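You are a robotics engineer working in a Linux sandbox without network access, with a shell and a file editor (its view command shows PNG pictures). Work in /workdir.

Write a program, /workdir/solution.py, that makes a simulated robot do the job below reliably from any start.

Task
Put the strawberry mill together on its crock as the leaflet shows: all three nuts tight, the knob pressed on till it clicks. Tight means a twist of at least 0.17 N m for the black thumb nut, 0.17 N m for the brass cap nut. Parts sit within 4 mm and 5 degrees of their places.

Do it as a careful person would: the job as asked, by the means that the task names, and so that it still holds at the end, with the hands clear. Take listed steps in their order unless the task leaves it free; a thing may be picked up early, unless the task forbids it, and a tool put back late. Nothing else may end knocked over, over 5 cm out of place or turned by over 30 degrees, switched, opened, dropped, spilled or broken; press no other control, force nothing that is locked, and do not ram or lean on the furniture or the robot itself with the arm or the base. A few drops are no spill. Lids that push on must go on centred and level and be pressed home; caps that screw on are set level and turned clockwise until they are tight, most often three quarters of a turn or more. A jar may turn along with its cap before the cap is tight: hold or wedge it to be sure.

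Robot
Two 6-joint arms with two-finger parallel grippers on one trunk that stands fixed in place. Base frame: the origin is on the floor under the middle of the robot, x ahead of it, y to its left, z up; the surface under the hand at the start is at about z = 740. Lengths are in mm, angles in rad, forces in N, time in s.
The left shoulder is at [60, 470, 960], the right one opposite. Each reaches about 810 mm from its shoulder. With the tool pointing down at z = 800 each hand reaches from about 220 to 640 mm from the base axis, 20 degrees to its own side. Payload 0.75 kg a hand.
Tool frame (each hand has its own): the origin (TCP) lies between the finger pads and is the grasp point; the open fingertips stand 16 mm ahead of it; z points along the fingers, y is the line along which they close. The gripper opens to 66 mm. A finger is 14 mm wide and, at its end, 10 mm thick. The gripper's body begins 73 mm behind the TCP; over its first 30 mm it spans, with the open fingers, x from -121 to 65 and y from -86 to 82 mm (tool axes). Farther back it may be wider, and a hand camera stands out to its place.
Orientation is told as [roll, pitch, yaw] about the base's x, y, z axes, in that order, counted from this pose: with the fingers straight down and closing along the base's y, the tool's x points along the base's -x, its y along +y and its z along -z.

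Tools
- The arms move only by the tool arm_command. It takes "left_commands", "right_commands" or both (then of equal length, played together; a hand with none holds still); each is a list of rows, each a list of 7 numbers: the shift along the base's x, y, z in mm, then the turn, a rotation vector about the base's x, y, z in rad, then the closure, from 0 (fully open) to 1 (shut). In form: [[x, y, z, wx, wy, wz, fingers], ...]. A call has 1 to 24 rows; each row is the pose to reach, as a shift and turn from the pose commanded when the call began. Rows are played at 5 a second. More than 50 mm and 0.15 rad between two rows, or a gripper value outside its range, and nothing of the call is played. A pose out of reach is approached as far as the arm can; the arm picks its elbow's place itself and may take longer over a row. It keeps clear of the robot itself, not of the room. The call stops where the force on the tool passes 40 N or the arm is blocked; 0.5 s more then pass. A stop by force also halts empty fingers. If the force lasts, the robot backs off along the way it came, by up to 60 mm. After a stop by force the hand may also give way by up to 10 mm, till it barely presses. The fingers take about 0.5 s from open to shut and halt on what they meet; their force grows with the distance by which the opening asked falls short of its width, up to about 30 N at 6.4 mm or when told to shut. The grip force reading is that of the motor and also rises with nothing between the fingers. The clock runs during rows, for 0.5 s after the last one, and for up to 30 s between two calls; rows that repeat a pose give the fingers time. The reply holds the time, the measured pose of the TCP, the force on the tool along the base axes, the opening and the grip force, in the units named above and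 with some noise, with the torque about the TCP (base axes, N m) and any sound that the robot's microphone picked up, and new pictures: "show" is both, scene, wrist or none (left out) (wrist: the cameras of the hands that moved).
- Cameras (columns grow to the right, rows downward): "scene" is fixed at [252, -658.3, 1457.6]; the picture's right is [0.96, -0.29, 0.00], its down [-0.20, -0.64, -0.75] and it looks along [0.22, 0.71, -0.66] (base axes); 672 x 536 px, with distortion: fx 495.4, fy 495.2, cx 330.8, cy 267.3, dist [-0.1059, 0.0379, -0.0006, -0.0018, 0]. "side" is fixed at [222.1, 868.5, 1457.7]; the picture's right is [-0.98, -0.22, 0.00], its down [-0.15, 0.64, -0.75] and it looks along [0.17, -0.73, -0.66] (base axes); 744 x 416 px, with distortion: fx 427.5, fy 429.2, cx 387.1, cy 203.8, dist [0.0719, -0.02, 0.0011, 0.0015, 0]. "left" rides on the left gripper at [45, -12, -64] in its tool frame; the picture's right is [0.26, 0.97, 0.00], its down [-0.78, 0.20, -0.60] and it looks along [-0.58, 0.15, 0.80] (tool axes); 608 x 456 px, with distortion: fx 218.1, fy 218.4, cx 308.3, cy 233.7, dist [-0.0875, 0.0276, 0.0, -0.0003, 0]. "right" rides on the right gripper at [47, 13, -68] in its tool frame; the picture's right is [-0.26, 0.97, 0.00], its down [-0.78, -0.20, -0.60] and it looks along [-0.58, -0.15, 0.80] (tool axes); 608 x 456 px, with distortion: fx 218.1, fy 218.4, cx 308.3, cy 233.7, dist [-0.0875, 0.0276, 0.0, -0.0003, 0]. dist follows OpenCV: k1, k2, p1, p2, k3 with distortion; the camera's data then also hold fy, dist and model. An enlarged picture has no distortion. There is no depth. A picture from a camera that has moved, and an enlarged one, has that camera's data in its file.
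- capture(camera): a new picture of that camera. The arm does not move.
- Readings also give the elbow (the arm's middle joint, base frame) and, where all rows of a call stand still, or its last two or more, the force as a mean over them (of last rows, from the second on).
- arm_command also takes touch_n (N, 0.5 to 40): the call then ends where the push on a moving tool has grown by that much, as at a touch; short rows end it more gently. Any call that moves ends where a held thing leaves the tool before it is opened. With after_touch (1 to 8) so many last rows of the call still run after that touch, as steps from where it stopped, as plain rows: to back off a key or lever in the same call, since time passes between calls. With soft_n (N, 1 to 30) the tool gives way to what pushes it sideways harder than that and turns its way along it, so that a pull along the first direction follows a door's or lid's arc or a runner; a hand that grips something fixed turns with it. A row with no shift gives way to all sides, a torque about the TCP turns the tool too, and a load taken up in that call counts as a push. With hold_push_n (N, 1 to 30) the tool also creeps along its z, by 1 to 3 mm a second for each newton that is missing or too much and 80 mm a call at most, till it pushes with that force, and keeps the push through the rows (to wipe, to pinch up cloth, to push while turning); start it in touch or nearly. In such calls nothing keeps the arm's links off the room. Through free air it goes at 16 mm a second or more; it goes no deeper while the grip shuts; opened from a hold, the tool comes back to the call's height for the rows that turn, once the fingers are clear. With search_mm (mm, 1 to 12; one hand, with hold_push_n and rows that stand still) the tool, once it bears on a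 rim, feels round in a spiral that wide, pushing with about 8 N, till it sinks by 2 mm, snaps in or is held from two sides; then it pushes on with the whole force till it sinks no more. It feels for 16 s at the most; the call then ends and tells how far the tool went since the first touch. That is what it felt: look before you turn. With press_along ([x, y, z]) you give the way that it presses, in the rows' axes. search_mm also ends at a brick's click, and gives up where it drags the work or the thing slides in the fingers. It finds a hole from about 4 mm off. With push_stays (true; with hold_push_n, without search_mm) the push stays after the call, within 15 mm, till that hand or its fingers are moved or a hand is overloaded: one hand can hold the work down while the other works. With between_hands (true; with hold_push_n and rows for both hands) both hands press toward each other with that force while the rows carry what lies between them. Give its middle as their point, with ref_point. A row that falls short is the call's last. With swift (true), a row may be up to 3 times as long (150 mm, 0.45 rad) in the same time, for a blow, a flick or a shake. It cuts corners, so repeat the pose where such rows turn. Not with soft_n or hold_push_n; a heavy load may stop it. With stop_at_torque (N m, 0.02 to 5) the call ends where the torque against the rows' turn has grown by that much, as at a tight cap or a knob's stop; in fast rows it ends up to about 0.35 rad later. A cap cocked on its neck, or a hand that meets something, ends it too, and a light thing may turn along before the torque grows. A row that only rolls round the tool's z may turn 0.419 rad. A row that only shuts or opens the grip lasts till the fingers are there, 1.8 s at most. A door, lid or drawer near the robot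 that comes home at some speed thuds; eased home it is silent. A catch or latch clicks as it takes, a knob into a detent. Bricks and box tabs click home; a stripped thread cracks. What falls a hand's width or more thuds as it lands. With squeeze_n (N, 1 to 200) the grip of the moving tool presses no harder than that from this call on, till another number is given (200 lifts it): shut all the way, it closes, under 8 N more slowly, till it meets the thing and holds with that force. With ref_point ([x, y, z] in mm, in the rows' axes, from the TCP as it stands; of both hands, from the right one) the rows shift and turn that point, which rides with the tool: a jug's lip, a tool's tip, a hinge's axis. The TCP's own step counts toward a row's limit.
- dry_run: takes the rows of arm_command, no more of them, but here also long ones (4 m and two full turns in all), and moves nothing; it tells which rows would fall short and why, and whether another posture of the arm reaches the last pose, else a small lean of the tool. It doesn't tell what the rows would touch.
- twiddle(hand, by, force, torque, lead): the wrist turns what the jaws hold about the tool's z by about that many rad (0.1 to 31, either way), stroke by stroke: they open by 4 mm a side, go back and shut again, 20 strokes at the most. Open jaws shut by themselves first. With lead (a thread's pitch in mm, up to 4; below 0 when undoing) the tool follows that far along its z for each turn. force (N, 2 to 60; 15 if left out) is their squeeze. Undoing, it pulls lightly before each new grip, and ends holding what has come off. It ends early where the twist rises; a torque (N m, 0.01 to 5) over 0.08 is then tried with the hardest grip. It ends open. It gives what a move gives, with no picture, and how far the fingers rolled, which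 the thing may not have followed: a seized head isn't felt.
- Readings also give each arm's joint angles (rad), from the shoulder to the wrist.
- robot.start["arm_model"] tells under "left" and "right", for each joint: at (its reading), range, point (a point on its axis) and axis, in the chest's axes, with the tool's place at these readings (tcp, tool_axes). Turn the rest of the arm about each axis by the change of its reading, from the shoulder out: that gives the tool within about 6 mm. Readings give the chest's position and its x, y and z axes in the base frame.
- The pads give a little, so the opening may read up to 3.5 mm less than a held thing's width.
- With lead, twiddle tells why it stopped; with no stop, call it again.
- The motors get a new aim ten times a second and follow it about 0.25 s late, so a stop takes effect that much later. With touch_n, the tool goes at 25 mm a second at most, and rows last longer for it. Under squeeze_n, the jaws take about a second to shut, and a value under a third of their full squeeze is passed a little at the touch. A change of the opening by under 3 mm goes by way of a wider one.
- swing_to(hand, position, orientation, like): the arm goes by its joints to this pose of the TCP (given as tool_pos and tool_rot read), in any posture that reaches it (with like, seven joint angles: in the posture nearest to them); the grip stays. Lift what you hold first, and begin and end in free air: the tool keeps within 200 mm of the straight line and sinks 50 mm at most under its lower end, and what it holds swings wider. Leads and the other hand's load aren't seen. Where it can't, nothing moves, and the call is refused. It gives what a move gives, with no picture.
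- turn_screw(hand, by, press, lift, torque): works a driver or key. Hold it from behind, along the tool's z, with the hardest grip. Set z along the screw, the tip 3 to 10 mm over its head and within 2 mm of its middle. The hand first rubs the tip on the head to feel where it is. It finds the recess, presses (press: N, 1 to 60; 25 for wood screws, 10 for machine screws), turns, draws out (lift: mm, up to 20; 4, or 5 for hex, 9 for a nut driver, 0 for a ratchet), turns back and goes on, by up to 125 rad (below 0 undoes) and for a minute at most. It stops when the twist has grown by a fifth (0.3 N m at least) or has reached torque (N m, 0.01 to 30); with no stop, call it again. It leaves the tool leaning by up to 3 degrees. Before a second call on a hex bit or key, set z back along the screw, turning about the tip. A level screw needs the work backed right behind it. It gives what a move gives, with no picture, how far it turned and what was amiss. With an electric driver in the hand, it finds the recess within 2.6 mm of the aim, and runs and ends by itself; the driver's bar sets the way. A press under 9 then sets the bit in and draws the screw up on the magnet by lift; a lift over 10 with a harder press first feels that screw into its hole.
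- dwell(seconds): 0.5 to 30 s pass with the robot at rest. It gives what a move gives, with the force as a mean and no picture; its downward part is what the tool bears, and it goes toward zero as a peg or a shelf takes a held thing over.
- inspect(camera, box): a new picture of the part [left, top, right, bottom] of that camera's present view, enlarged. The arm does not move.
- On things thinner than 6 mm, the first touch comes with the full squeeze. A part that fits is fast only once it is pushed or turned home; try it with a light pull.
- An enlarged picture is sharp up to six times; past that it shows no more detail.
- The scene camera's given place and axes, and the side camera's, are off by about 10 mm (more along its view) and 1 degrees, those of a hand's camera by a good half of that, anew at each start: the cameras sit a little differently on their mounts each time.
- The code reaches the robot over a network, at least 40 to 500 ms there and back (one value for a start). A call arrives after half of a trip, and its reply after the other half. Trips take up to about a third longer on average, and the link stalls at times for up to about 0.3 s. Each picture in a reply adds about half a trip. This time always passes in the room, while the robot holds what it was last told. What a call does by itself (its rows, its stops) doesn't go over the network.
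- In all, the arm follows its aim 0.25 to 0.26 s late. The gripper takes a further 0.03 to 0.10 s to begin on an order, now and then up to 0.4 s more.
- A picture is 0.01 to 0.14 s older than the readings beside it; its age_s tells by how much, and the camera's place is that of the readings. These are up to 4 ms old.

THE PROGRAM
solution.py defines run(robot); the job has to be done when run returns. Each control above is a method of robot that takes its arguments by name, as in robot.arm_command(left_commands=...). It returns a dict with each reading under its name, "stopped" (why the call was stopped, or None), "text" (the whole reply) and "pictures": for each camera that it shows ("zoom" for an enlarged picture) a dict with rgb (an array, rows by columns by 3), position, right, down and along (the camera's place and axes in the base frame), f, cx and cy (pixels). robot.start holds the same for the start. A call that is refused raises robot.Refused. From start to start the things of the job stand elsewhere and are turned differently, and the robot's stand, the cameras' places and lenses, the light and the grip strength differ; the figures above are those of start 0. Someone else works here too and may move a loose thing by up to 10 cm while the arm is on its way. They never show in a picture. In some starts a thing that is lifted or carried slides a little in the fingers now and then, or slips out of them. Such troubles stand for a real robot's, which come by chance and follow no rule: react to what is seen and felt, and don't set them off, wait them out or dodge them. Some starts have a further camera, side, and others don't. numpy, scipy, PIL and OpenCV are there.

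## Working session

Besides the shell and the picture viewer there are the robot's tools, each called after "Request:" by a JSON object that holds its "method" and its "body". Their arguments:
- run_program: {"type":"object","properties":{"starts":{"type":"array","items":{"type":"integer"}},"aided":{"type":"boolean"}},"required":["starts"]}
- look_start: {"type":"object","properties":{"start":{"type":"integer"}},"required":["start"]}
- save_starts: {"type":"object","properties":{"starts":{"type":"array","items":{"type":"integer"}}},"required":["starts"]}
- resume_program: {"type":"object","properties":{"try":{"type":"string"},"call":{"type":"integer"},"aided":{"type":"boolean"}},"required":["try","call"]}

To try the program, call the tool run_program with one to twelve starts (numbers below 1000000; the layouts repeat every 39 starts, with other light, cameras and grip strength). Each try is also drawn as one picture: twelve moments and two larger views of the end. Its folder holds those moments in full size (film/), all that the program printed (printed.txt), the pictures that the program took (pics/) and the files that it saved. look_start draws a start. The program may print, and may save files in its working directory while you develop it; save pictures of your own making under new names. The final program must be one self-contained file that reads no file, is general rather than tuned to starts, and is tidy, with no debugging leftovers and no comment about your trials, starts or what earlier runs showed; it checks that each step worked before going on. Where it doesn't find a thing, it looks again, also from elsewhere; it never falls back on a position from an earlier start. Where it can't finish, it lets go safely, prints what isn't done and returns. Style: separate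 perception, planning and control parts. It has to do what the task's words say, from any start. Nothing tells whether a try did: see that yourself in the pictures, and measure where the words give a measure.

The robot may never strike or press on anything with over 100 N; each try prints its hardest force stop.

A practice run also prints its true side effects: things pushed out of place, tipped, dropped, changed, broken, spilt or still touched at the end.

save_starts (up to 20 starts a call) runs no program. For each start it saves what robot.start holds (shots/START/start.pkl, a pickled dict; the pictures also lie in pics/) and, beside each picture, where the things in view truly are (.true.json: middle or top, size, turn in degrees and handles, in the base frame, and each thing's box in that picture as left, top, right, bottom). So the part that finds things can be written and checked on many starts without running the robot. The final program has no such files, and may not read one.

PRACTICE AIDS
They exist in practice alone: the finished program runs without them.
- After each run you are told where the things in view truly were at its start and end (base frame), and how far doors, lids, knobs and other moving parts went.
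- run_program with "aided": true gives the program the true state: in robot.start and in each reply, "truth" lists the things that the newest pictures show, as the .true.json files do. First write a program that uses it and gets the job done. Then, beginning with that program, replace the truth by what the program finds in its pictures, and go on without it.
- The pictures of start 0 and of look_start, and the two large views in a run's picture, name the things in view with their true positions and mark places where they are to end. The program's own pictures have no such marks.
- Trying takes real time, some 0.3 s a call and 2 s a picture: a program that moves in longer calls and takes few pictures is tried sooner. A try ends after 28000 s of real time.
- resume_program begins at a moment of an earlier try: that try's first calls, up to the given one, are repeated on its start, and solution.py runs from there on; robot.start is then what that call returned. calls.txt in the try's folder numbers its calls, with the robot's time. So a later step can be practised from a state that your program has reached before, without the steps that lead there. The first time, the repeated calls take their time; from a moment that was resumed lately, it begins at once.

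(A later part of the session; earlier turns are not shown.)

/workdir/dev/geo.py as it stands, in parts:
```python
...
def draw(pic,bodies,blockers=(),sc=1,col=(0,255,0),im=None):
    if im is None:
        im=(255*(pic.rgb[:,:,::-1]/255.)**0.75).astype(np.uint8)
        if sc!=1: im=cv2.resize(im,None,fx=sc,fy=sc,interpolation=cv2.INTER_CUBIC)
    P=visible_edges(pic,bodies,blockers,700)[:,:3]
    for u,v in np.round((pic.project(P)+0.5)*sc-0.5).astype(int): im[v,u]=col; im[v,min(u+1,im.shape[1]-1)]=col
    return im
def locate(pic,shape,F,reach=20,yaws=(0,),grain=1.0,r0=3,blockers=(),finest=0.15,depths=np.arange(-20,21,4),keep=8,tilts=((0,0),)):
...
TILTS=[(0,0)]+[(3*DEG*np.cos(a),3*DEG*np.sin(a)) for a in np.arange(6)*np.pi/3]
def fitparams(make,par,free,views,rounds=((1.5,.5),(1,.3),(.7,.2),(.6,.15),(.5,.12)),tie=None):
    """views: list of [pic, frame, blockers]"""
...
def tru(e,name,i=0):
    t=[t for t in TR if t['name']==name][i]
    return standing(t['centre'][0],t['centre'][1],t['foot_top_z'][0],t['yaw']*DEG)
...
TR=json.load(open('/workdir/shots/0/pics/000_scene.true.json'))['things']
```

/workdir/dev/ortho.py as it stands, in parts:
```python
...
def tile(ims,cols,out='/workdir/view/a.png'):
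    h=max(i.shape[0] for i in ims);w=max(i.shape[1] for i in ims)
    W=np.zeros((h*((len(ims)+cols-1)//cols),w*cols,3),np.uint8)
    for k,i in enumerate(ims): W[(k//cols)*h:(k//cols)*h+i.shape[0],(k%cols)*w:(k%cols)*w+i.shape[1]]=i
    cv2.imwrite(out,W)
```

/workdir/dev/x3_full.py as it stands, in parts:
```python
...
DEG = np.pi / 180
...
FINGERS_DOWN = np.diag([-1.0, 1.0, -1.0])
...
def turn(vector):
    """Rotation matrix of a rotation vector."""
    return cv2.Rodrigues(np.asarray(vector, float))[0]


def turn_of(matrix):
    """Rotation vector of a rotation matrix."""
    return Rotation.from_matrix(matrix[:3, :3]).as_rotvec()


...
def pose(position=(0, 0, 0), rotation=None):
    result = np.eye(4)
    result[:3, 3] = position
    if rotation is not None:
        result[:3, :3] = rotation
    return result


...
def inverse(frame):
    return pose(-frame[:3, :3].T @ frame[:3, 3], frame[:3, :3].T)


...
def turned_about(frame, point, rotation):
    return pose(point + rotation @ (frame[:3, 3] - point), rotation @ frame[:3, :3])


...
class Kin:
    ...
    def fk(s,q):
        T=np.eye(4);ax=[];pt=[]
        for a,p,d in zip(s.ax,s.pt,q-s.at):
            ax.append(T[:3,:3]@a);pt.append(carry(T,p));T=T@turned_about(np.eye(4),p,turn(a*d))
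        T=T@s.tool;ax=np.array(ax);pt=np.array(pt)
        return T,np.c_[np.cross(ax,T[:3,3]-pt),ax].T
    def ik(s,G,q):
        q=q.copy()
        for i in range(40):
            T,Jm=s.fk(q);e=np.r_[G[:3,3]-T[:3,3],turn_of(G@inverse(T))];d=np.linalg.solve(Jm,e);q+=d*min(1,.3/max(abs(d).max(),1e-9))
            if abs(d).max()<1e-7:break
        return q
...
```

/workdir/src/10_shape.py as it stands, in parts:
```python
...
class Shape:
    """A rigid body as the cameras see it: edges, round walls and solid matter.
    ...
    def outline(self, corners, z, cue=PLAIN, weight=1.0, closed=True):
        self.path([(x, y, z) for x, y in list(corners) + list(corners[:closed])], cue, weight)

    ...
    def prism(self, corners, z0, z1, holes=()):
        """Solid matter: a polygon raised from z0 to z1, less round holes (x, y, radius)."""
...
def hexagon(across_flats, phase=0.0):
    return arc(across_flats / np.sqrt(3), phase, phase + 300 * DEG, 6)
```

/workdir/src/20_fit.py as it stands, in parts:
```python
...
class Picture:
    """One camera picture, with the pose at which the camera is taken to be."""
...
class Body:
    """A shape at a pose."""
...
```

Request:
{"method": "run_program", "body": {"starts": [0,5], "aided": true}}

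```text
start 0: the program ran to its end; ended at 311 s after 200 calls; force stops 0; side effects: none; picture: runs/007_start0/film.png
truly, at the start (base frame, mm): stoneware crock middle [507.0, 45.0, 795.0], turned 165.0 degrees; mill hopper middle [552.0, 467.0, 775.0], turned -95.0 degrees; sieve disc middle [369.0, 451.0, 754.0], turned 96.0 degrees; mill paddle middle [322.0, 53.0, 773.0], turned -3.0 degrees; red bridge bar middle [434.0, -213.0, 759.0], turned -1.0 degrees; mill crank middle [425.0, -318.0, 757.0], turned -93.0 degrees; black thumb nut middle [344.0, -103.0, 747.0], turned -62.0 degrees; black thumb nut middle [404.0, -167.0, 751.0], turned 153.0 degrees; brass cap nut middle [337.0, -21.0, 748.0], turned 6.0 degrees; red crank knob middle [462.0, -93.0, 757.0], turned -96.0 degrees; yellow hopper tray middle [459.0, 405.0, 749.0], turned -84.0 degrees; yellow crank tray middle [433.0, -263.0, 748.0], turned -91.0 degrees
truly, at the end (base frame, mm): stoneware crock middle [507.0, 44.0, 795.0], turned 165.0 degrees; mill hopper middle [603.0, 427.0, 775.0], turned -57.0 degrees; sieve disc middle [409.0, 456.0, 754.0], turned 93.0 degrees; mill paddle middle [322.0, 53.0, 773.0], turned -3.0 degrees; red bridge bar middle [434.0, -213.0, 759.0], turned -1.0 degrees; mill crank middle [425.0, -318.0, 757.0], turned -93.0 degrees; black thumb nut middle [344.0, -103.0, 747.0], turned -62.0 degrees; black thumb nut middle [404.0, -167.0, 751.0], turned 153.0 degrees; brass cap nut middle [337.0, -21.0, 748.0], turned 6.0 degrees; red crank knob middle [462.0, -93.0, 757.0], turned -96.0 degrees; yellow crank tray middle [433.0, -263.0, 748.0], turned -91.0 degrees; yellow hopper tray middle [499.0, 406.0, 749.0], turned -87.0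 degrees
[0.002, -0.314, 0.749]
right_contact_force: [-14.9, -13.7, -2.3]
right_ft_torque: [-0.03, -0.1, 0.08]
right_finger_gap: 66.4
right_finger_force: 0.0
right_joint angles: [0.749, 0.995, 0.0, 0.541, 0.002, 1.293, -0.002]
right_elbow: [267.9, -276.4, 1070.0]
chest position: [-0.1, -0.1, 960.0]
chest axes: [[1.0, 0.0, 0.0], [0.0, 1.0, 0.0], [0.0, 0.0, 1.0]]
time: 156.8
left_tool_pos: [474.8, 85.7, 899.1]
left_tool_rot: [-0.002, 0.026, -0.742]
left_contact_force: [-13.3, 12.8, -2.4]
left_ft_torque: [-0.03, -0.12, 0.07]
left_finger_gap: 65.7
left_finger_force: 0.0
left_joint angles: [0.747, 0.892, 0.0, 0.689, 0.002, 1.587, 0.003]
left_elbow: [258.5, 287.2, 1103.0]
right_tool_pos: [299.0, -298.1, 994.2]
right_tool_rot: [-0.007, 0.017, 0.009]
right_contact_force: [5.3, 4.5, 0.9]
right_ft_torque: [0.09, -0.04, 0.04]
right_finger_gap: 66.4
right_finger_force: 0.0
right_joint angles: [0.62, -0.173, 0.0, 1.986, 0.005, 1.347, 0.609]
right_elbow: [64.4, -466.0, 1263.9]
chest position: [-0.1, -0.1, 960.0]
chest axes: [[1.0, 0.0, 0.0], [0.0, 1.0, 0.0], [0.0, 0.0, 1.0]]
time: 208.2
left_tool_pos: [474.1, 426.6, 808.8]
left_tool_rot: [0.003, 0.028, -0.115]
left_contact_force: [8.8, -1.9, -2.1]
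left_ft_torque: [0.12, 0.03, -0.09]
left_finger_gap: 65.7
left_finger_force: 0.0
left_joint angles: [0.106, 0.476, 0.0, 1.784, -0.005, 0.911, -0.007]
left_elbow: [251.4, 452.7, 1197.6]
right_tool_pos: [298.0, -300.4, 994.0]
right_tool_rot: [-0.008, 0.017, 0.003]
right_contact_force: [1.2, 0.9, -0.8]
right_ft_torque: [0.03, 0.01, 0.04]
right_finger_gap: 66.4
right_finger_force: 0.0
right_joint angles: [0.616, -0.18, 0.0, 1.993, 0.003, 1.349, 0.613]
right_elbow: [62.6, -466.2, 1268.6]
chest position: [-0.1, -0.1, 960.0]
chest axes: [[1.0, 0.0001, 0.0], [-0.0001, 1.0, 0.0], [0.0, 0.0, 1.0]]
time: 259.1
left_tool_pos: [533.0, 30.1, 895.8]
left_tool_rot: [0.0, -0.321, -0.743]
left_contact_force: [-14.4, 13.3, -1.6]
left_ft_torque: [-0.1, -0.02, 0.09]
left_finger_gap: 65.7
left_finger_force: 0.0
left_joint angles: [0.75, 0.99, 0.0, 0.546, -0.002, 1.286, 0.005]
left_elbow: [267.3, 278.3, 1075.4]
right_tool_pos: [298.0, -300.7, 994.4]
right_tool_rot: [-0.008, 0.016, 0.002]
right_contact_force: [-0.4, -0.1, 0.0]
right_ft_torque: [0.02, 0.0, 0.03]
right_finger_gap: 66.4
right_finger_force: 0.1
right_joint angles: [0.616, -0.182, 0.0, 1.993, 0.003, 1.349, 0.613]
right_elbow: [62.6, -466.2, 1268.6]
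chest position: [-0.1, -0.1, 960.0]
chest axes: [[1.0, 0.0, 0.0], [0.0, 1.0, 0.0], [0.0, 0.0, 1.0]]

start 5: the program ran to its end; ended at 291 s after 200 calls; force stops 0; side effects: none; picture: runs/007_start5/film.png
truly, at the start (base frame, mm): stoneware crock middle [421.0, 132.0, 795.0], turned 130.0 degrees; mill hopper middle [523.0, 465.0, 775.0], turned -101.0 degrees; sieve disc middle [381.0, 548.0, 754.0], turned 79.0 degrees; mill paddle middle [324.0, 443.0, 777.0], turned -125.0 degrees; red bridge bar middle [458.0, -166.0, 759.0], turned 1.0 degrees; mill crank middle [566.0, -295.0, 769.0], turned 36.0 degrees; black thumb nut middle [426.0, -46.0, 747.0], turned -4.0 degrees; black thumb nut middle [516.0, -318.0, 751.0], turned 8.0 degrees; brass cap nut middle [314.0, -366.0, 748.0], turned -17.0 degrees; red crank knob middle [319.0, -63.0, 757.0], turned 91.0 degrees; yellow crank tray middle [459.0, -216.0, 748.0], turned -90.0 degrees; yellow hopper tray middle [454.0, 478.0, 749.0], turned -101.0 degrees; mill leaflet middle [749.0, 82.0, 873.0], turned -88.0 degrees
truly, at the end (base frame, mm): stoneware crock middle [421.0, 132.0, 795.0], turned 130.0 degrees; mill hopper middle [539.0, 460.0, 775.0], turned -97.0 degrees; sieve disc middle [381.0, 548.0, 754.0], turned 79.0 degrees; mill paddle middle [324.0, 443.0, 777.0], turned -125.0 degrees; red bridge bar middle [458.0, -166.0, 759.0], turned 1.0 degrees; mill crank middle [566.0, -295.0, 769.0], turned 36.0 degrees; black thumb nut middle [426.0, -46.0, 747.0], turned -4.0 degrees; black thumb nut middle [516.0, -318.0, 751.0], turned 8.0 degrees; brass cap nut middle [314.0, -366.0, 748.0], turned -17.0 degrees; red crank knob middle [319.0, -63.0,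 757.0], turned 91.0 degrees; yellow crank tray middle [459.0, -216.0, 748.0], turned -90.0 degrees; yellow hopper tray middle [454.0, 478.0, 749.0], turned -101.0 degrees
tool_rot: [-0.003, -0.321, 0.752]
right_contact_force: [-13.8, -13.7, -0.7]
right_ft_torque: [0.0, -0.13, 0.04]
right_finger_gap: 66.1
right_finger_force: 0.0
right_joint angles: [0.75, 0.99, 0.0, 0.546, -0.003, 1.286, -0.002]
right_elbow: [266.7, -278.9, 1073.6]
chest position: [-0.1, 0.1, 959.8]
chest axes: [[1.0, 0.0, 0.0], [0.0, 1.0, 0.0], [0.0, 0.0, 1.0]]
time: 147.5
left_tool_pos: [473.9, 84.9, 898.3]
left_tool_rot: [-0.004, 0.03, -0.745]
left_contact_force: [-15.2, 12.9, -2.7]
left_ft_torque: [-0.06, -0.11, 0.1]
left_finger_gap: 65.7
left_finger_force: 0.0
left_joint angles: [0.749, 0.895, 0.0, 0.688, 0.003, 1.59, 0.002]
left_elbow: [255.5, 283.6, 1100.4]
right_tool_pos: [299.1, -298.6, 993.6]
right_tool_rot: [-0.012, 0.02, 0.011]
right_contact_force: [5.1, 4.3, 1.1]
right_ft_torque: [0.04, 0.01, 0.11]
right_finger_gap: 66.1
right_finger_force: 0.1
right_joint angles: [0.621, -0.171, 0.0, 1.986, 0.002, 1.349, 0.609]
right_elbow: [66.1, -468.2, 1264.1]
chest position: [-0.1, 0.1, 959.8]
chest axes: [[1.0, 0.0, 0.0], [0.0, 1.0, 0.0], [0.0, 0.0, 1.0]]
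time: 194.8
left_tool_pos: [473.9, 427.6, 807.7]
left_tool_rot: [0.0, 0.028, -0.105]
left_contact_force: [9.7, -0.9, -4.2]
left_ft_torque: [0.06, 0.07, 0.01]
left_finger_gap: 65.7
left_finger_force: 0.0
left_joint angles: [0.103, 0.478, 0.0, 1.785, 0.0, 0.908, -0.003]
left_elbow: [247.6, 449.9, 1197.6]
right_tool_pos: [298.5, -300.5, 993.7]
right_tool_rot: [-0.012, 0.018, 0.003]
right_contact_force: [1.0, -0.1, 0.4]
right_ft_torque: [0.01, -0.02, 0.05]
right_finger_gap: 66.1
right_finger_force: 0.0
right_joint angles: [0.616, -0.178, 0.0, 1.991, 0.002, 1.349, 0.611]
right_elbow: [65.7, -465.8, 1267.7]
chest position: [-0.1, 0.1, 959.8]
chest axes: [[1.0, 0.0001, 0.0], [-0.0001, 1.0, 0.0], [0.0, 0.0, 1.0]]
time: 242.6
left_tool_pos: [532.0, 29.3, 896.0]
left_tool_rot: [-0.002, -0.321, -0.749]
left_contact_force: [-15.6, 14.0, -1.9]
left_ft_torque: [-0.05, -0.03, 0.03]
left_finger_gap: 65.7
left_finger_force: 0.0
left_joint angles: [0.75, 0.984, 0.0, 0.557, 0.0, 1.281, 0.002]
left_elbow: [269.6, 276.7, 1073.8]
right_tool_pos: [298.6, -300.9, 994.3]
right_tool_rot: [-0.011, 0.018, 0.002]
right_contact_force: [-0.2, 1.0, -0.7]
right_ft_torque: [0.01, -0.06, 0.02]
right_finger_gap: 66.1
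right_finger_force: 0.1
right_joint angles: [0.616, -0.18, 0.0, 1.991, 0.002, 1.349, 0.613]
right_elbow: [62.7, -466.1, 1265.7]
chest position: [-0.1, 0.1, 959.8]
chest axes: [[1.0, 0.0, 0.0], [0.0, 1.0, 0.0], [0.0, 0.0, 1.0]]
```

```bash
cd /workdir; cat > dev/fr1.py <<'E'
exec(open('/workdir/dev/x3_full.py').read())
np.set_printoptions(linewidth=200,suppress=True)
import sys
s=sys.argv[1]
L=pickle.load(open(f'runs/007_start{s}/fr.pkl','rb')); AM=pickle.load(open(f'shots/{s}/start.pkl','rb'))['arm_model']
prev=None
for i,e in enumerate(L[:66]):
    side=e['side'];K=Kin(AM[side],np.array([0,0,960.]));r=e['r']
    T=pose(r[side+'_tool_pos'],Rotation.from_euler('xyz',r[side+'_tool_rot']).as_matrix()@FINGERS_DOWN)
    qr=np.array(r[side+'_joint angles'])[J]; q=K.ik(T,qr)
    if prev is not None: print(i,e['tag'][:2],round(r['time']-prev[2],1),'cmd',np.round((e['q']-prev[0])*1e3).astype(int),'mov',np.round((qr-prev[1])*1e3).astype(int),'lag',np.round((e['q']-qr)*1e3).astype(int),'ik',np.round((q-qr)*1e3).astype(int),np.round(r[side+'_contact_force']))
    prev=(e['q'],qr,r['time'])
print(r[side+'_joint angles'],r[side+'_tool_pos'])
E
python dev/fr1.py 0
```

```text
1 dw 1.8 cmd [0 0 0 0 0 0] mov [ 0  2 -2  0  0 -2] lag [  0 -10 -19   0   1  -6] ik [ 1 -1  1  0 -1  1] [-13. -12.  -1.]
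2 dw 4.9 cmd [0 0 0 0 0 0] mov [ 0  2 -3  0  0  0] lag [  0 -12 -16   0   1  -6] ik [ 1 -2  2  0 -2  0] [-11.  -9.  -0.]
3 mo 1.3 cmd [  2  -2  15   4 -21  14] mov [  0   3   2   7 -19   4] lag [  2 -18  -3  -3  -2   5] ik [ 1  2 -3  0  2 -1] [3. 4. 2.]
4 mo 1.3 cmd [  7   8 -12 -26  -7  -3] mov [  0   4   0 -23  -4   1] lag [  9 -13 -15  -6  -5   1] ik [ 2  1 -3  0  1  1] [-15. -14.  -2.]
5 mo 1.3 cmd [-16  -3 -16  -9  -4  -9] mov [ -1   7 -21 -14  -9  -7] lag [ -6 -24 -10  -1   0  -1] ik [-1 -1 -1  0  0  0] [1. 2. 0.]
6 mo 1.3 cmd [  7  16   0  62 -19  13] mov [ -2   7  -4  58 -14   4] lag [  3 -15  -5   3  -4   8] ik [ 1  0 -2  0  3  2] [-9. -9. -1.]
7 mo 1.3 cmd [  6  -4  -6 -26   4   0] mov [  2   2   2 -19  -8   5] lag [  6 -21 -13  -4   7   4] ik [-1  0 -4  0  2 -2] [11.  9.  2.]
8 mo 1.2 cmd [-7 -5  3 10 16  3] mov [ 0  0  5  1 14  4] lag [ -1 -26 -16   5  10   3] ik [ 0 -3  3  1 -2  1] [13. 12.  2.]
9 dw 1.9 cmd [0 0 0 0 0 0] mov [0 0 2 2 0 0] lag [ -1 -26 -18   3  10   3] ik [ 0 -1 -1  0  0  1] [11. 11.  1.]
10 mo 1.3 cmd [ -7  -4  23  56 -43  56] mov [ -2  -2   7  53 -28  57] lag [ -6 -28  -2   6  -5   1] ik [-1 -1  3 -1 -2 -2] [ 2.  2. -0.]
11 mo 1.4 cmd [ 10   5   1 -24  48  20] mov [  0   2   0 -18  40  14] lag [  4 -25   0   0   3   8] ik [-1 -1  0  0  0  0] [8. 7. 1.]
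12 mo 1.5 cmd [ 11   8   2 -36   6 -11] mov [  7   0  12 -33  10   2] lag [  8 -17 -10  -3  -1  -5] ik [ 1 -2  2 -1 -2  0] [-4. -4.  0.]
13 mo 1.4 cmd [-18   2   8  25 -42 -48] mov [ -5   5  -3  21 -35 -49] lag [ -6 -21   0   1  -8  -4] ik [ 0  3 -5 -2  3  1] [-1.  0.  1.]
14 mo 1.3 cmd [ -1 -14  16 -19  22 -14] mov [ -2   3  22 -16   6 -12] lag [ -5 -38  -5  -2   8  -6] ik [ 0  0 -1  1 -1  1] [15. 15. -0.]
15 mo 1.3 cmd [ 11   9  -1 -48  11   8] mov [  0   0   4 -42  14   2] lag [  7 -29 -10  -8   5   0] ik [ 0 -2  3  1 -4  0] [12. 12.  1.]
16 dw 1.9 cmd [0 0 0 0 0 0] mov [ 2 -1  3 -3 -4  0] lag [  5 -28 -13  -5   9   0] ik [-1  0  1  0  1  1] [13. 12.  0.]
17 mo 1.2 cmd [ 11 -14  35 -45 -19  30] mov [  8  -2  28 -46 -12  24] lag [  8 -39  -6  -4   1   6] ik [ 0 -2  1  2  0 -1] [10.  9. -2.]
18 mo 1.4 cmd [ -3  16 -15   6   4 -37] mov [  2  -2  -8  -1   7 -26] lag [  3 -22 -13   3  -1  -5] ik [ 0  1 -2  0  2 -1] [-11. -11.  -2.]
19 mo 1.3 cmd [-11   1  -7  43  -4  28] mov [-2 -2 -7 47 -2 19] lag [ -6 -19 -13  -1  -3   4] ik [ 2  0  0 -2  0  0] [-12. -11.  -2.]
20 mo 1.3 cmd [ -4  21 -22 -23  22  28] mov [ -5  11 -11 -18  14  23] lag [ -5  -9 -24  -5   5   9] ik [ 1 -2  2 -1 -1 -1] [-14. -14.  -1.]
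21 mo 1.3 cmd [  2 -14 -22 -16  17   0] mov [ -2   0 -24 -15  19   2] lag [ -1 -23 -22  -6   2   7] ik [ 2 -1  0 -1 -2 -1] [-6. -6. -2.]
22 mo 1.3 cmd [ -1 -15  10  -9 -12  -7] mov [  0   1  -9 -13 -10   0] lag [ -2 -39  -3  -2   0  -1] ik [ 1  0 -1  0  0  0] [16. 15.  0.]
23 dw 1.9 cmd [0 0 0 0 0 0] mov [ 0 -1  0  0  0  0] lag [ -2 -38  -3  -2   0  -1] ik [ 1  1 -3  0  2  1] [15. 14. -0.]
24 mo 1.3 cmd [-27   4 -17  23   2 -10] mov [-26  -2  -4  18   5  -7] lag [ -2 -32 -16   3  -2  -4] ik [ 1 -1  1  0  0 -1] [-7. -4. -5.]
25 mo 1.3 cmd [11 -9 18 27 22  8] mov [ 2 -9 16 26 14  1] lag [  7 -32 -14   4   5   3] ik [ 1  2 -5 -1  3 -1] [17. 13.  0.]
26 mo 1.4 cmd [  9   6  -3 -23  -3 -33] mov [ 11  -1   2 -16  -2 -22] lag [  5 -26 -19  -3   4  -8] ik [-1 -3  3  0 -2  0] [ 6.  7. -0.]
27 mo 1.2 cmd [-15   2 -16 -30 -42   1] mov [ -4  -4 -12 -28 -35  -6] lag [ -6 -20 -23  -4  -3   0] ik [ 1  0  1 -2  0  0] [-9. -8. -3.]
28 mo 1.4 cmd [ 8  8  1 40 39 13] mov [ 0  2 -4 35 27  6] lag [  2 -14 -18   1   9   7] ik [ 0 -1  1  0  1  0] [-3. -2.  1.]
29 mo 1.3 cmd [-10   5   5  18   8  -5] mov [-2  2  0 16 19  1] lag [ -7 -11 -13   2  -2   1] ik [0 0 2 0 0 1] [-7. -6. -0.]
30 dw 1.9 cmd [0 0 0 0 0 0] mov [0 1 0 0 0 0] lag [ -7 -12 -13   2  -2   1] ik [-1 -1  2  0  0  0] [-5. -5.  1.]
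31 mo 1.3 cmd [ 10 -12 -46   0 -33  32] mov [  0  -5 -28   5 -39  25] lag [  4 -19 -31  -2   4   7] ik [-1  1  1  1  1  0] [-7. -7. -3.]
32 mo 1.3 cmd [  2  -2   1  -6   7 -49] mov [  0   2 -12  -5   2 -35] lag [  6 -23 -18  -3   9  -7] ik [ 0 -1  1 -1  0  0] [12. 11.  1.]
33 sw 2.4 cmd [-637 -448 1167   24 -663  -29] mov [-628 -438 1143   21 -647  -35] lag [ -3 -34   6   0  -7  -1] ik [ 1 -1  2  0  0  0] [10.  2. -4.]
34 dw 1.8 cmd [0 0 0 0 0 0] mov [ 0 -2  2  0  0 -2] lag [ -3 -32   4   0  -7   1] ik [ 1  0  1  0 -1  0] [ 9.  2. -3.]
35 dw 4.9 cmd [0 0 0 0 0 0] mov [ 0 -2  2  0  0 -1] lag [ -3 -30   2   0  -7   2] ik [ 0  0  1  0 -1  0] [ 8.  1. -4.]
36 mo 1.3 cmd [  4  -2 -28 -96  21 -12] mov [  0   0 -12 -93  15  -2] lag [  1 -31 -14  -3  -2  -8] ik [ 0 -1  0  0  0  0] [-2.  0. -5.]
37 mo 1.3 cmd [ -4  -1  29  23  -3 -27] mov [  0  -3  13  18  -3 -26] lag [ -3 -30   2   2  -2  -8] ik [-1  0  2 -1 -1  0] [10.  1. -4.]
38 mo 1.3 cmd [10  8 13 19 14 17] mov [ 0  0 13 19  7  7] lag [  7 -22   1   2   5   2] ik [ 1 -1  2 -1  0  0] [ 6.  0. -1.]
39 mo 1.3 cmd [  5  -4 -39  55 -85  -4] mov [  3   0 -20  59 -75  -4] lag [  9 -25 -17  -2  -5   2] ik [ 0 -2  2  1 -2  0] [-2. -1. -4.]
40 mo 1.3 cmd [-5 -9 14 -4  5 17] mov [ 0 -6  0 -6 -4 12] lag [  4 -28  -4   0   4   6] ik [ 1  0  1  0 -1  0] [11.  0. -4.]
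41 mo 1.3 cmd [ -5  13   7  -9 -27 -24] mov [  0  -1   9  -6 -26 -12] lag [ -2 -14  -5  -3   3  -6] ik [ 2  0  1 -1 -1  1] [ 6.  2. -1.]
42 dw 1.8 cmd [0 0 0 0 0 0] mov [0 0 0 0 0 0] lag [ -2 -14  -5  -3   3  -6] ik [ 1  0  2 -1 -2  1] [ 4.  0. -0.]
43 mo 1.3 cmd [ 12  -2  -6  69 -32 -15] mov [  4   0   2  63 -24 -17] lag [  6 -16 -13   3  -5  -4] ik [ 0 -1  1 -1 -1  0] [-4. -0.  0.]
44 mo 1.3 cmd [ -7   4  -5 -26  -5  27] mov [  0   0  -2 -23 -13  19] lag [  0 -13 -16  -1   3   4] ik [ 0  0  2  2  0 -2] [-4. -1. -0.]
45 mo 1.3 cmd [  2  -6   6 -33  19  33] mov [  0   0   0 -31  20  33] lag [  2 -18 -11  -3   2   4] ik [ 0  0  1  2  0 -2] [-4. -2. -1.]
46 mo 1.4 cmd [ -1  37 -16  24  16  20] mov [  0  26 -12  21  15  16] lag [  1  -8 -15   0   2   8] ik [ 1 -1  0  0  1  0] [-9. -1.  1.]
47 mo 1.3 cmd [ -3 -14  -4  56  18 -48] mov [  0   2  -5  56  21 -42] lag [ -2 -24 -14   0  -1   1] ik [ 0 -2  0  0 -1 -2] [-3.  0. -3.]
48 mo 1.5 cmd [-6 -1  2  8 35  1] mov [-4  0 -2  7 33  0] lag [ -4 -24 -10   1   2   3] ik [ 0 -2  1  0  0 -2] [-2.  1. -2.]
49 dw 1.9 cmd [0 0 0 0 0 0] mov [ 0 -2  0  0  0  0] lag [ -4 -22 -10   1   2   3] ik [ 0  1 -1  0  1 -1] [-2.  1. -2.]
50 mo 1.3 cmd [ -6 -22 -10 -80  55  68] mov [ -5 -16  -2 -79  46  68] lag [ -5 -28 -18   0  10   2] ik [1 1 1 2 0 0] [ 2.  0. -6.]
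51 mo 1.2 cmd [ -6 -10 -12 -20 -69 -36] mov [ -7  -9 -10 -17 -54 -33] lag [ -5 -29 -20  -4  -5  -1] ik [ 0  0  1  0 -1  1] [-0.  0. -5.]
52 mo 1.3 cmd [10 -1 23 -6 45  0] mov [ 2 -1  5 -9 38  1] lag [  4 -29  -2  -1   2  -2] ik [ 0 -1 -1 -1  1  0] [10. -0. -4.]
53 mo 1.3 cmd [ -5  43  -1 -43   7  -6] mov [  0  15   2 -40   7  -3] lag [-1 -1 -5 -4  2 -4] ik [-1  0  0  1 -1 -1] [2. 1. 3.]
54 mo 1.3 cmd [  8 -16  17  33 -16   1] mov [  2   0  14  23 -12   0] lag [  5 -17  -2   6  -3  -4] ik [ 0  0  0  0  0 -1] [ 6.  0. -1.]
55 mo 1.3 cmd [ -6  14  -6  -1 -20 -10] mov [  1   4   0   5 -21 -11] lag [-2 -6 -8  0 -2 -2] ik [ 0 -1  1  0 -2  1] [-1.  0.  2.]
56 dw 1.9 cmd [0 0 0 0 0 0] mov [-1  0  0  0  0 -1] lag [-1 -6 -8  0 -2 -1] ik [0 0 0 2 0 0] [-2. -1.  3.]
57 mo 1.3 cmd [  1   4 -10   1 -50 -33] mov [  0   5  -2   3 -49 -33] lag [  0  -7 -16  -2  -3  -2] ik [ 1 -1  2 -1 -2  0] [-9. -0.  2.]
58 mo 1.3 cmd [ 17  -1  -3 -19  -1   8] mov [ 10   0  -7 -19   4   1] lag [  7  -8 -12  -2  -8   5] ik [-1  0  1  1 -2  0] [-8. -2.  1.]
59 mo 1.3 cmd [ -4 -15  -8  41  28  -1] mov [ 0  0 -2 35 17  4] lag [  3 -23 -18   4   3  -1] ik [ 0  0  0 -1 -1  2] [-3. -0. -3.]
60 mo 1.3 cmd [ -5 -14 -61   7 -31 -34] mov [  0  -9 -54  11 -28 -30] lag [ -2 -28 -25   0   0  -4] ik [-2  0  0  1  2 -3] [-1. -0. -5.]
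61 mo 1.2 cmd [ -5   4  11 -28  32  30] mov [ -2   0  -2 -23  26  18] lag [ -5 -24 -12  -5   7   8] ik [ 0 -1  1 -1  1  1] [ 3.  1. -2.]
62 mo 1.3 cmd [ -6   2  19  14 -14  24] mov [-5  0  4  5 -5 26] lag [ -6 -22   3   4  -2   6] ik [ 0  0  0  1  1 -1] [5. 1. 0.]
63 dw 1.9 cmd [0 0 0 0 0 0] mov [-2 -1  2  0  0  0] lag [ -4 -21   1   4  -2   6] ik [ 1  1 -1  2  0 -2] [ 6.  1. -1.]
64 mo 1.3 cmd [  16    7   31 -147   25    0] mov [   2    1   31 -133   21    2] lag [ 10 -15   0 -10   2   4] ik [ 0 -1  1  1  1 -1] [ 4.  1. -0.]
65 mo 1.3 cmd [ -3 -10  10  49   3  -8] mov [ 2  0 11 37  5 -6] lag [  4 -25   0   2   1   2] ik [ 1  0 -1  0  1  2] [ 7.  0. -2.]
[0.103, 0.483, 0.0, 1.758, -0.117, 0.876, -0.016] [492.7, -443.0, 813.3]
```

```bash
cd /workdir; cat > dev/fr2.py <<'E'
exec(open('/workdir/dev/x3_full.py').read())
np.set_printoptions(linewidth=200,suppress=True)
W=np.full((4*260,6*330,3),255,np.uint8); row=0
for s in('0','5'):
  L=pickle.load(open(f'runs/007_start{s}/fr.pkl','rb')); AM=pickle.load(open(f'shots/{s}/start.pkl','rb'))['arm_model']
  for side in('right','left'):
    K=Kin(AM[side],np.array([0,0,960.])); prev=None; seg=-1; D=[]
    for e in L:
        if e['side']!=side: continue
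        r=e['r']; T=pose(r[side+'_tool_pos'],Rotation.from_euler('xyz',r[side+'_tool_rot']).as_matrix()@FINGERS_DOWN)
        q=K.ik(T,np.array(r[side+'_joint angles'])[J])
        if e['tag']=='swing': seg+=1
        if e['tag']=='dwell' and seg==0 and s=='0': print(side,np.round(T[:3,3]-prev[2][:3,3],1),np.round((q-prev[1])*1e3,1))
        if e['tag']=='move' and not(side=='left' and seg==1):
            for j in range(6):
                x=np.clip((e['q']-prev[0])[j]*1e3,-39,39); y=(e['q']-q)[j]*1e3; mv=(q-prev[1])[j]*1e3
                cv2.circle(W,(int(j*330+165+np.clip(mv,-39,39)*4),int(row*260+80-y*4)),3,[(255,0,0),(0,160,0),(0,0,255)][seg],-1)
        prev=(e['q'],q,T)
    for j in range(6):
        cv2.line(W,(j*330+165,row*260),(j*330+165,row*260+255),(0,0,0)); 
        for y in(10,0,-10,-20,-30): cv2.line(W,(j*330+5,row*260+80-4*y),(j*330+325,row*260+80-4*y),(0,0,0) if y==0 else (200,200,200))
    row+=1
cv2.imwrite('view/a.png',W)
E
python dev/fr2.py
```

```text
right [ 0.2  0.3 -0.1] [ 0.2  2.4 -4.3 -0.1  1.9 -1.8]
right [0.5 0.3 0. ] [-0.2  1.2 -2.3 -0.  -0.9 -0.2]
right [-0.2 -0.1 -0.1] [-0.3  1.3 -2.2  1.   2.9 -0.2]
right [-0.1 -0.6 -1.1] [ 0.7  1.5  1.1 -3.9  0.6  0.8]
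right [ 0.1 -0.3  0.2] [-0.6  0.6 -1.8  0.1  2.3  1.3]
right [ 0.4 -0.4 -0.2] [-1.   0.3  0.2 -0.1 -0.5 -1. ]
left [ 0.2 -0.3  0.2] [ 0.2  2.4 -5.3 -0.   2.8 -0.8]
left [ 0.1 -0.5 -0.1] [ 0.5  0.1  0.1 -0.  -2.2 -0.5]
left [ 0.1  0.1 -0.1] [-0.2  0.1  0.2  0.  -0.3 -0.2]
left [ 0.5 -0.4  0.6] [-0.1  0.3 -2.6  0.  -0.7 -0.1]
left [ 0.1  0.1 -0.1] [ 0.4  0.1  0.2 -2.  -0.2  0.4]
left [0.1 0.  0.5] [-0.1  0.6 -2.9  0.   2.2 -0.2]
```

View /workdir/view/a.png

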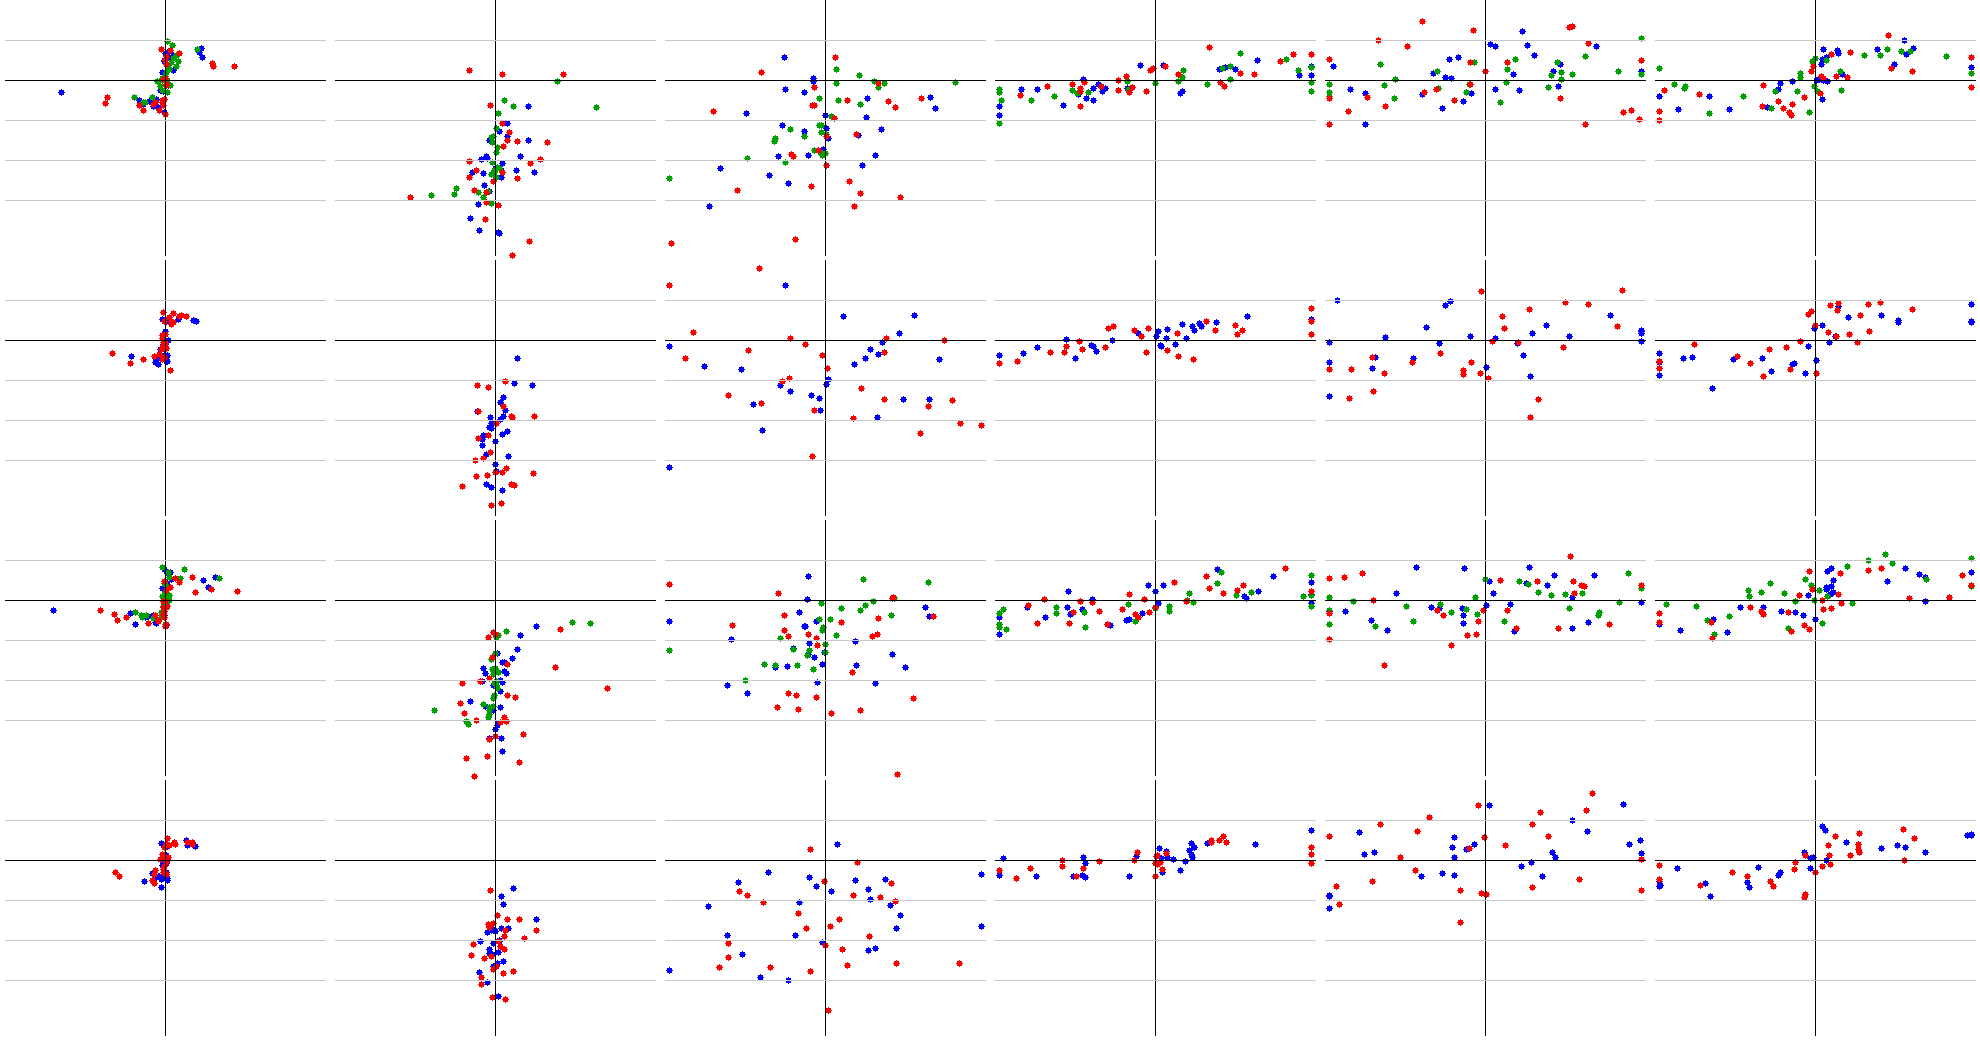

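```bash
cd /workdir; cat > dev/fr3.py <<'E'
exec(open('/workdir/dev/x3_full.py').read())
np.set_printoptions(linewidth=200,suppress=True)
for s in('0','5'):
  L=pickle.load(open(f'runs/007_start{s}/fr.pkl','rb')); AM=pickle.load(open(f'shots/{s}/start.pkl','rb'))['arm_model']
  for side in('right',):
    K=Kin(AM[side],np.array([0,0,960.])); seg=-1; D={0:[],1:[],2:[]}
    for e in L:
        if e['side']!=side: continue
        r=e['r']; qr=np.array(r[side+'_joint angles'])[J]; T,Jm=K.fk(qr)
        if e['tag']=='swing': seg+=1
        tau=-Jm.T@np.r_[np.array(r[side+'_contact_force'])/1000,r[side+'_ft_torque']]
        D[seg].append(np.r_[e['q']-qr,tau])
    for seg in D:
        A=np.array(D[seg]); print(s,seg,'kp',np.round([np.polyfit(A[:,j],A[:,6+j],1)[0] for j in range(6)],1),'corr',np.round([np.corrcoef(A[:,j],A[:,6+j])[0,1] for j in range(6)],2),'tau sd',A[:,6:].std(0).round(2),'mean',A[:,6:].mean(0).round(2),'lag',(A[:,:6].mean(0)*1e3).round(1))
E
python dev/fr3.py; grep -n "left" runs/007_start0/calls.txt | sed -n 34,40p | cut -c1-300
```

```text
0 0 kp [  15.6 -108.8  203.    10.8  325.8   14.2] corr [ 0.25 -0.53  0.46  0.27  0.54  0.85] tau sd [0.31 1.78 3.29 0.14 2.82 0.08] mean [-0.03 -0.18  0.03 -0.04  0.14  0.01] lag [  0.4 -22.3 -12.9  -1.1   1.7   0.5]
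0 1 kp [ 41.8  50.4 225.6  20.5  21.6   8.5] corr [0.62 0.44 0.87 0.5  0.08 0.51] tau sd [0.29 1.01 2.07 0.12 1.13 0.07] mean [-0.04 -0.47  0.22 -0.01  0.3  -0.01] lag [  0.2 -20.4  -8.   -0.4  -0.3   0.5]
0 2 kp [ 58.7 -45.7  52.7  15.5 151.7  12. ] corr [ 0.66 -0.25  0.21  0.35  0.4   0.84] tau sd [0.46 1.92 3.12 0.15 2.92 0.07] mean [-0.08 -0.23 -0.23 -0.05 -0.18 -0.01] lag [ -0.7 -21.4 -13.4  -0.1  -1.   -1.1]
5 0 kp [ 34.6 -34.4 103.4   7.8  64.5  14.1] corr [ 0.53 -0.24  0.36  0.22  0.17  0.86] tau sd [0.31 1.26 2.32 0.13 2.02 0.08] mean [ 0.01 -0.75 -1.08  0.   -0.8   0.01] lag [ -0.  -20.6 -12.5  -0.9   0.7   0.3]
5 1 kp [ 36.   56.3 242.   20.5 128.2   9.1] corr [0.62 0.49 0.87 0.5  0.41 0.5 ] tau sd [0.24 0.88 1.84 0.15 1.06 0.08] mean [-0.05 -0.39  0.2  -0.02  0.26 -0.01] lag [ -0.2 -20.4  -7.3  -1.3  -1.    1.5]
5 2 kp [ 70.8 -39.3  28.   25.  187.5  11.6] corr [ 0.6  -0.3   0.11  0.53  0.47  0.8 ] tau sd [0.46 1.39 2.56 0.16 2.56 0.08] mean [ 0.   -0.75 -0.74 -0.03 -0.49 -0.02] lag [ -0.7 -23.7 -14.3  -0.3  -0.8  -0.4]
```

```bash
cd /workdir; python - <<'E'
exec(open('/workdir/dev/geo.py').read())
A=pickle.load(open('runs/005_start0/log.pkl','rb'));B=pickle.load(open('runs/006_start0/log.pkl','rb'))
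tile([(255*(e['pic']['rgb'][:,:,::-1]/255.)**.8).astype(np.uint8) for e in(A[5],A[7],A[9],B[67],B[69],B[71])],3)
E
```

```text
(no output)
```

View /workdir/view/a.png

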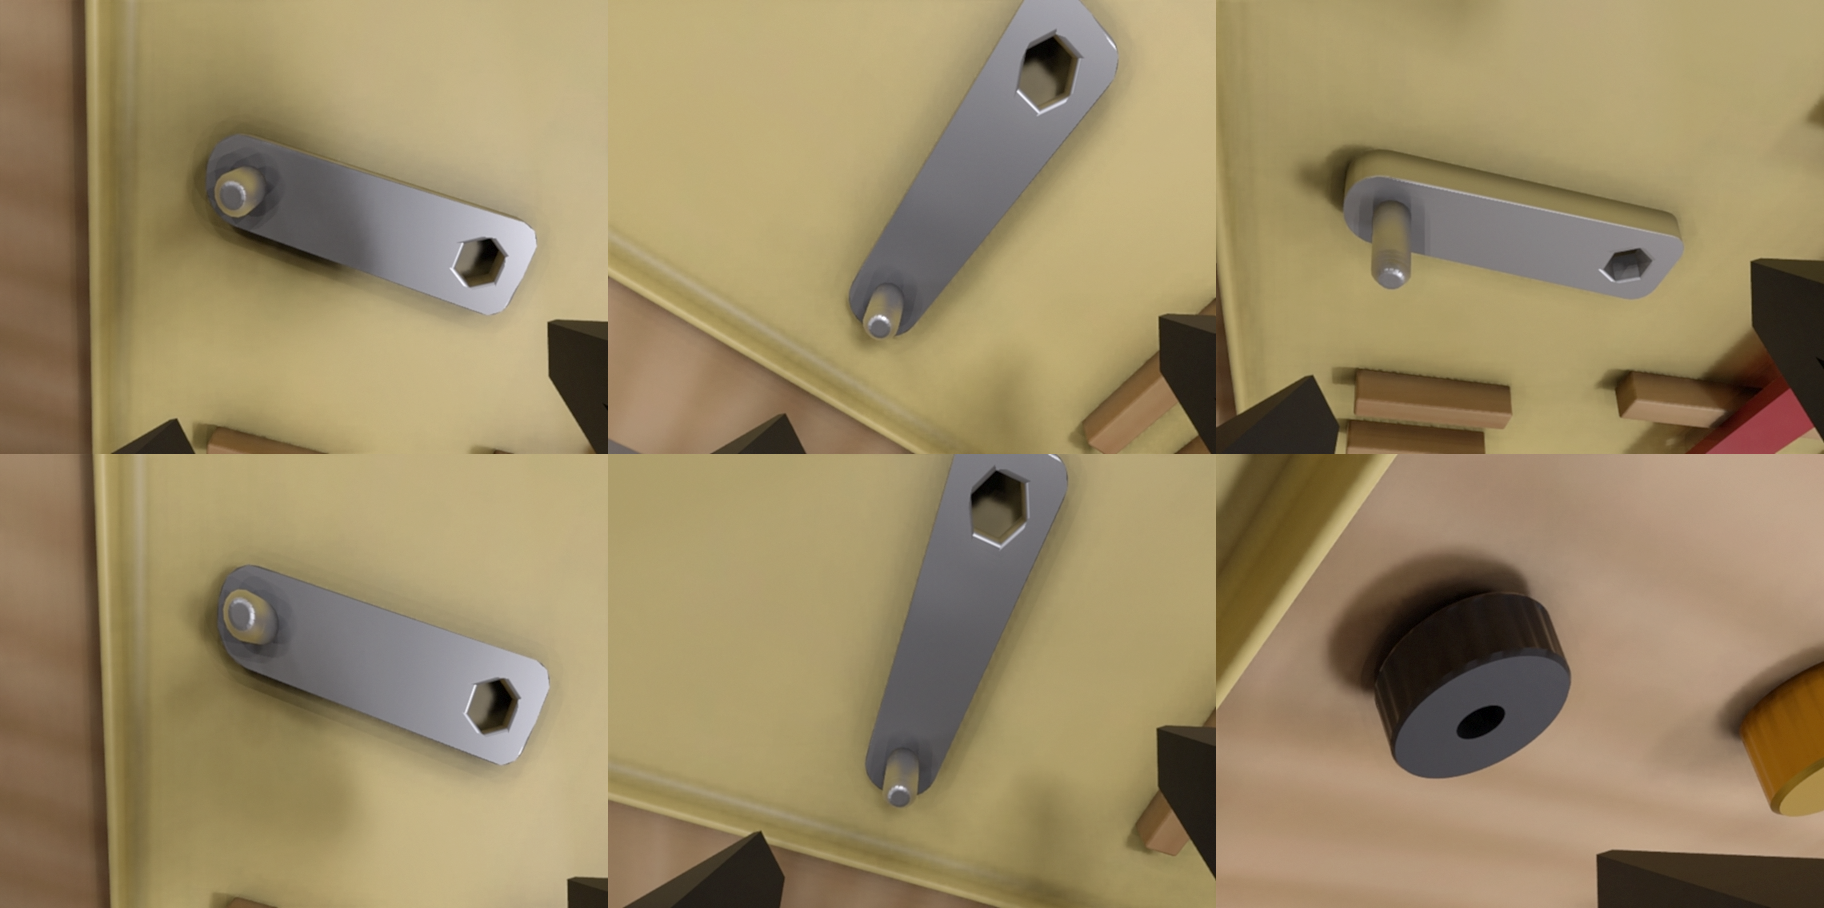

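```bash
cd /workdir; cat > dev/g4.py <<'E'
exec(open('/workdir/dev/geo.py').read())
A=pickle.load(open('runs/005_start0/log.pkl','rb'));B=pickle.load(open('runs/006_start0/log.pkl','rb'))
def crank(p):
    s=Shape(.6); X=37.5; w1,w2,r1,r2=p['w1'],p['w2'],p['r1'],p['r2']; t=np.arctan((w1-w2)/(75-r1-r2))
    h=arc(r2,0,np.pi/2-t,5,(X-r2,w2-r2))+arc(r1,np.pi/2-t,np.pi,5,(-X+r1,w1-r1))
    o=h+[(x,-y) for x,y in h[::-1]]
    s.outline(o,p['t'],COOL); s.outline(o,0,weight=.3); s.prism(o,0,p['t'])
    s.outline([(x+p['hx'],y) for x,y in hexagon(p['af'],30*DEG)],p['t'],-COOL)
    s.pin(p['r'],p['t'],p['H'],p['pc'],1,(p['px'],0)); return s
p=dict(w1=11.5,w2=9,r1=5,r2=7,t=8,hx=-26,af=10.4,r=4,H=26,pc=1.4,px=28)
pics=[Picture(e['pic']) for e in(A[5],A[7],A[9],B[67],B[69])]
for rep in range(3):
    V=[]
    for pic in pics:
        F0=tru(0,'mill crank'); G=turned_about(F0,pic.eye,turn(np.array([4.5,1,-5.3])*DEG))
        s,F=locate(pic,crank(p),G,25,np.arange(-4,5,2)*DEG,.7,2,finest=.1,depths=np.arange(-18,19,3),tilts=TILTS); V.append([pic,F,[]]); print(round(s,2),end=' ')
    fitparams(crank,p,[k for k in p if k not in('H',)],V,rounds=((2,.7),(1.5,.5),(1,.3),(.7,.2),(.5,.12)))
for pic,F,_ in V: print('   ',np.round(F[:3,3]-F0[:3,3],1),np.round(turn_of(F@inverse(F0))/DEG,1))
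tile([draw(pic,[Body(crank(p),F)]) for pic,F,_ in V],3)
print([t for t in TR if t['name']=='mill crank'])
E
python dev/g4.py
```

```text
0.44 0.55 0.44 0.46 0.56 {'w1': (10.52, 0.01), 'w2': (8.99, 0.01), 'r1': (5.08, 0.07), 'r2': (7.86, 0.07), 't': (7.55, 0.05), 'hx': (-26.65, 0.03), 'af': (10.04, 0.02), 'r': (3.87, 0.01), 'pc': (1.39, 0.03), 'px': (27.55, 0.06)}
0.66 0.67 0.63 0.72 0.67 {'w1': (10.52, 0.01), 'w2': (8.99, 0.01), 'r1': (5.12, 0.07), 'r2': (7.86, 0.07), 't': (7.55, 0.05), 'hx': (-26.64, 0.03), 'af': (10.04, 0.02), 'r': (3.87, 0.01), 'pc': (1.39, 0.03), 'px': (27.55, 0.06)}
0.66 0.67 0.63 0.72 0.67 {'w1': (10.52, 0.01), 'w2': (8.99, 0.01), 'r1': (5.07, 0.07), 'r2': (7.85, 0.07), 't': (7.6, 0.05), 'hx': (-26.65, 0.03), 'af': (10.05, 0.02), 'r': (3.87, 0.01), 'pc': (1.4, 0.03), 'px': (27.58, 0.06)}
    [-4.3 14.   4.1] [ 3.7 -1.5 -5.9]
    [ 4.8 12.7  5. ] [ 2.8 -1.1 -6.3]
    [-1.1 -0.2  7.6] [ 4.8 -1.8 -6.3]
    [-4.8 17.1  3.6] [ 3.7 -0.6 -5.6]
    [ 4.9 10.8  5.1] [ 3.9 -0.8 -6.3]
[{'name': 'mill crank', 'centre': [425.0, -318.0, 757.0], 'size': [75.0, 24.0, 26.0], 'yaw': -93.0, 'tilt': 0, 'foot_top_z': [744.0, 770.0], 'box': [354, 437, 380, 487]}]
```

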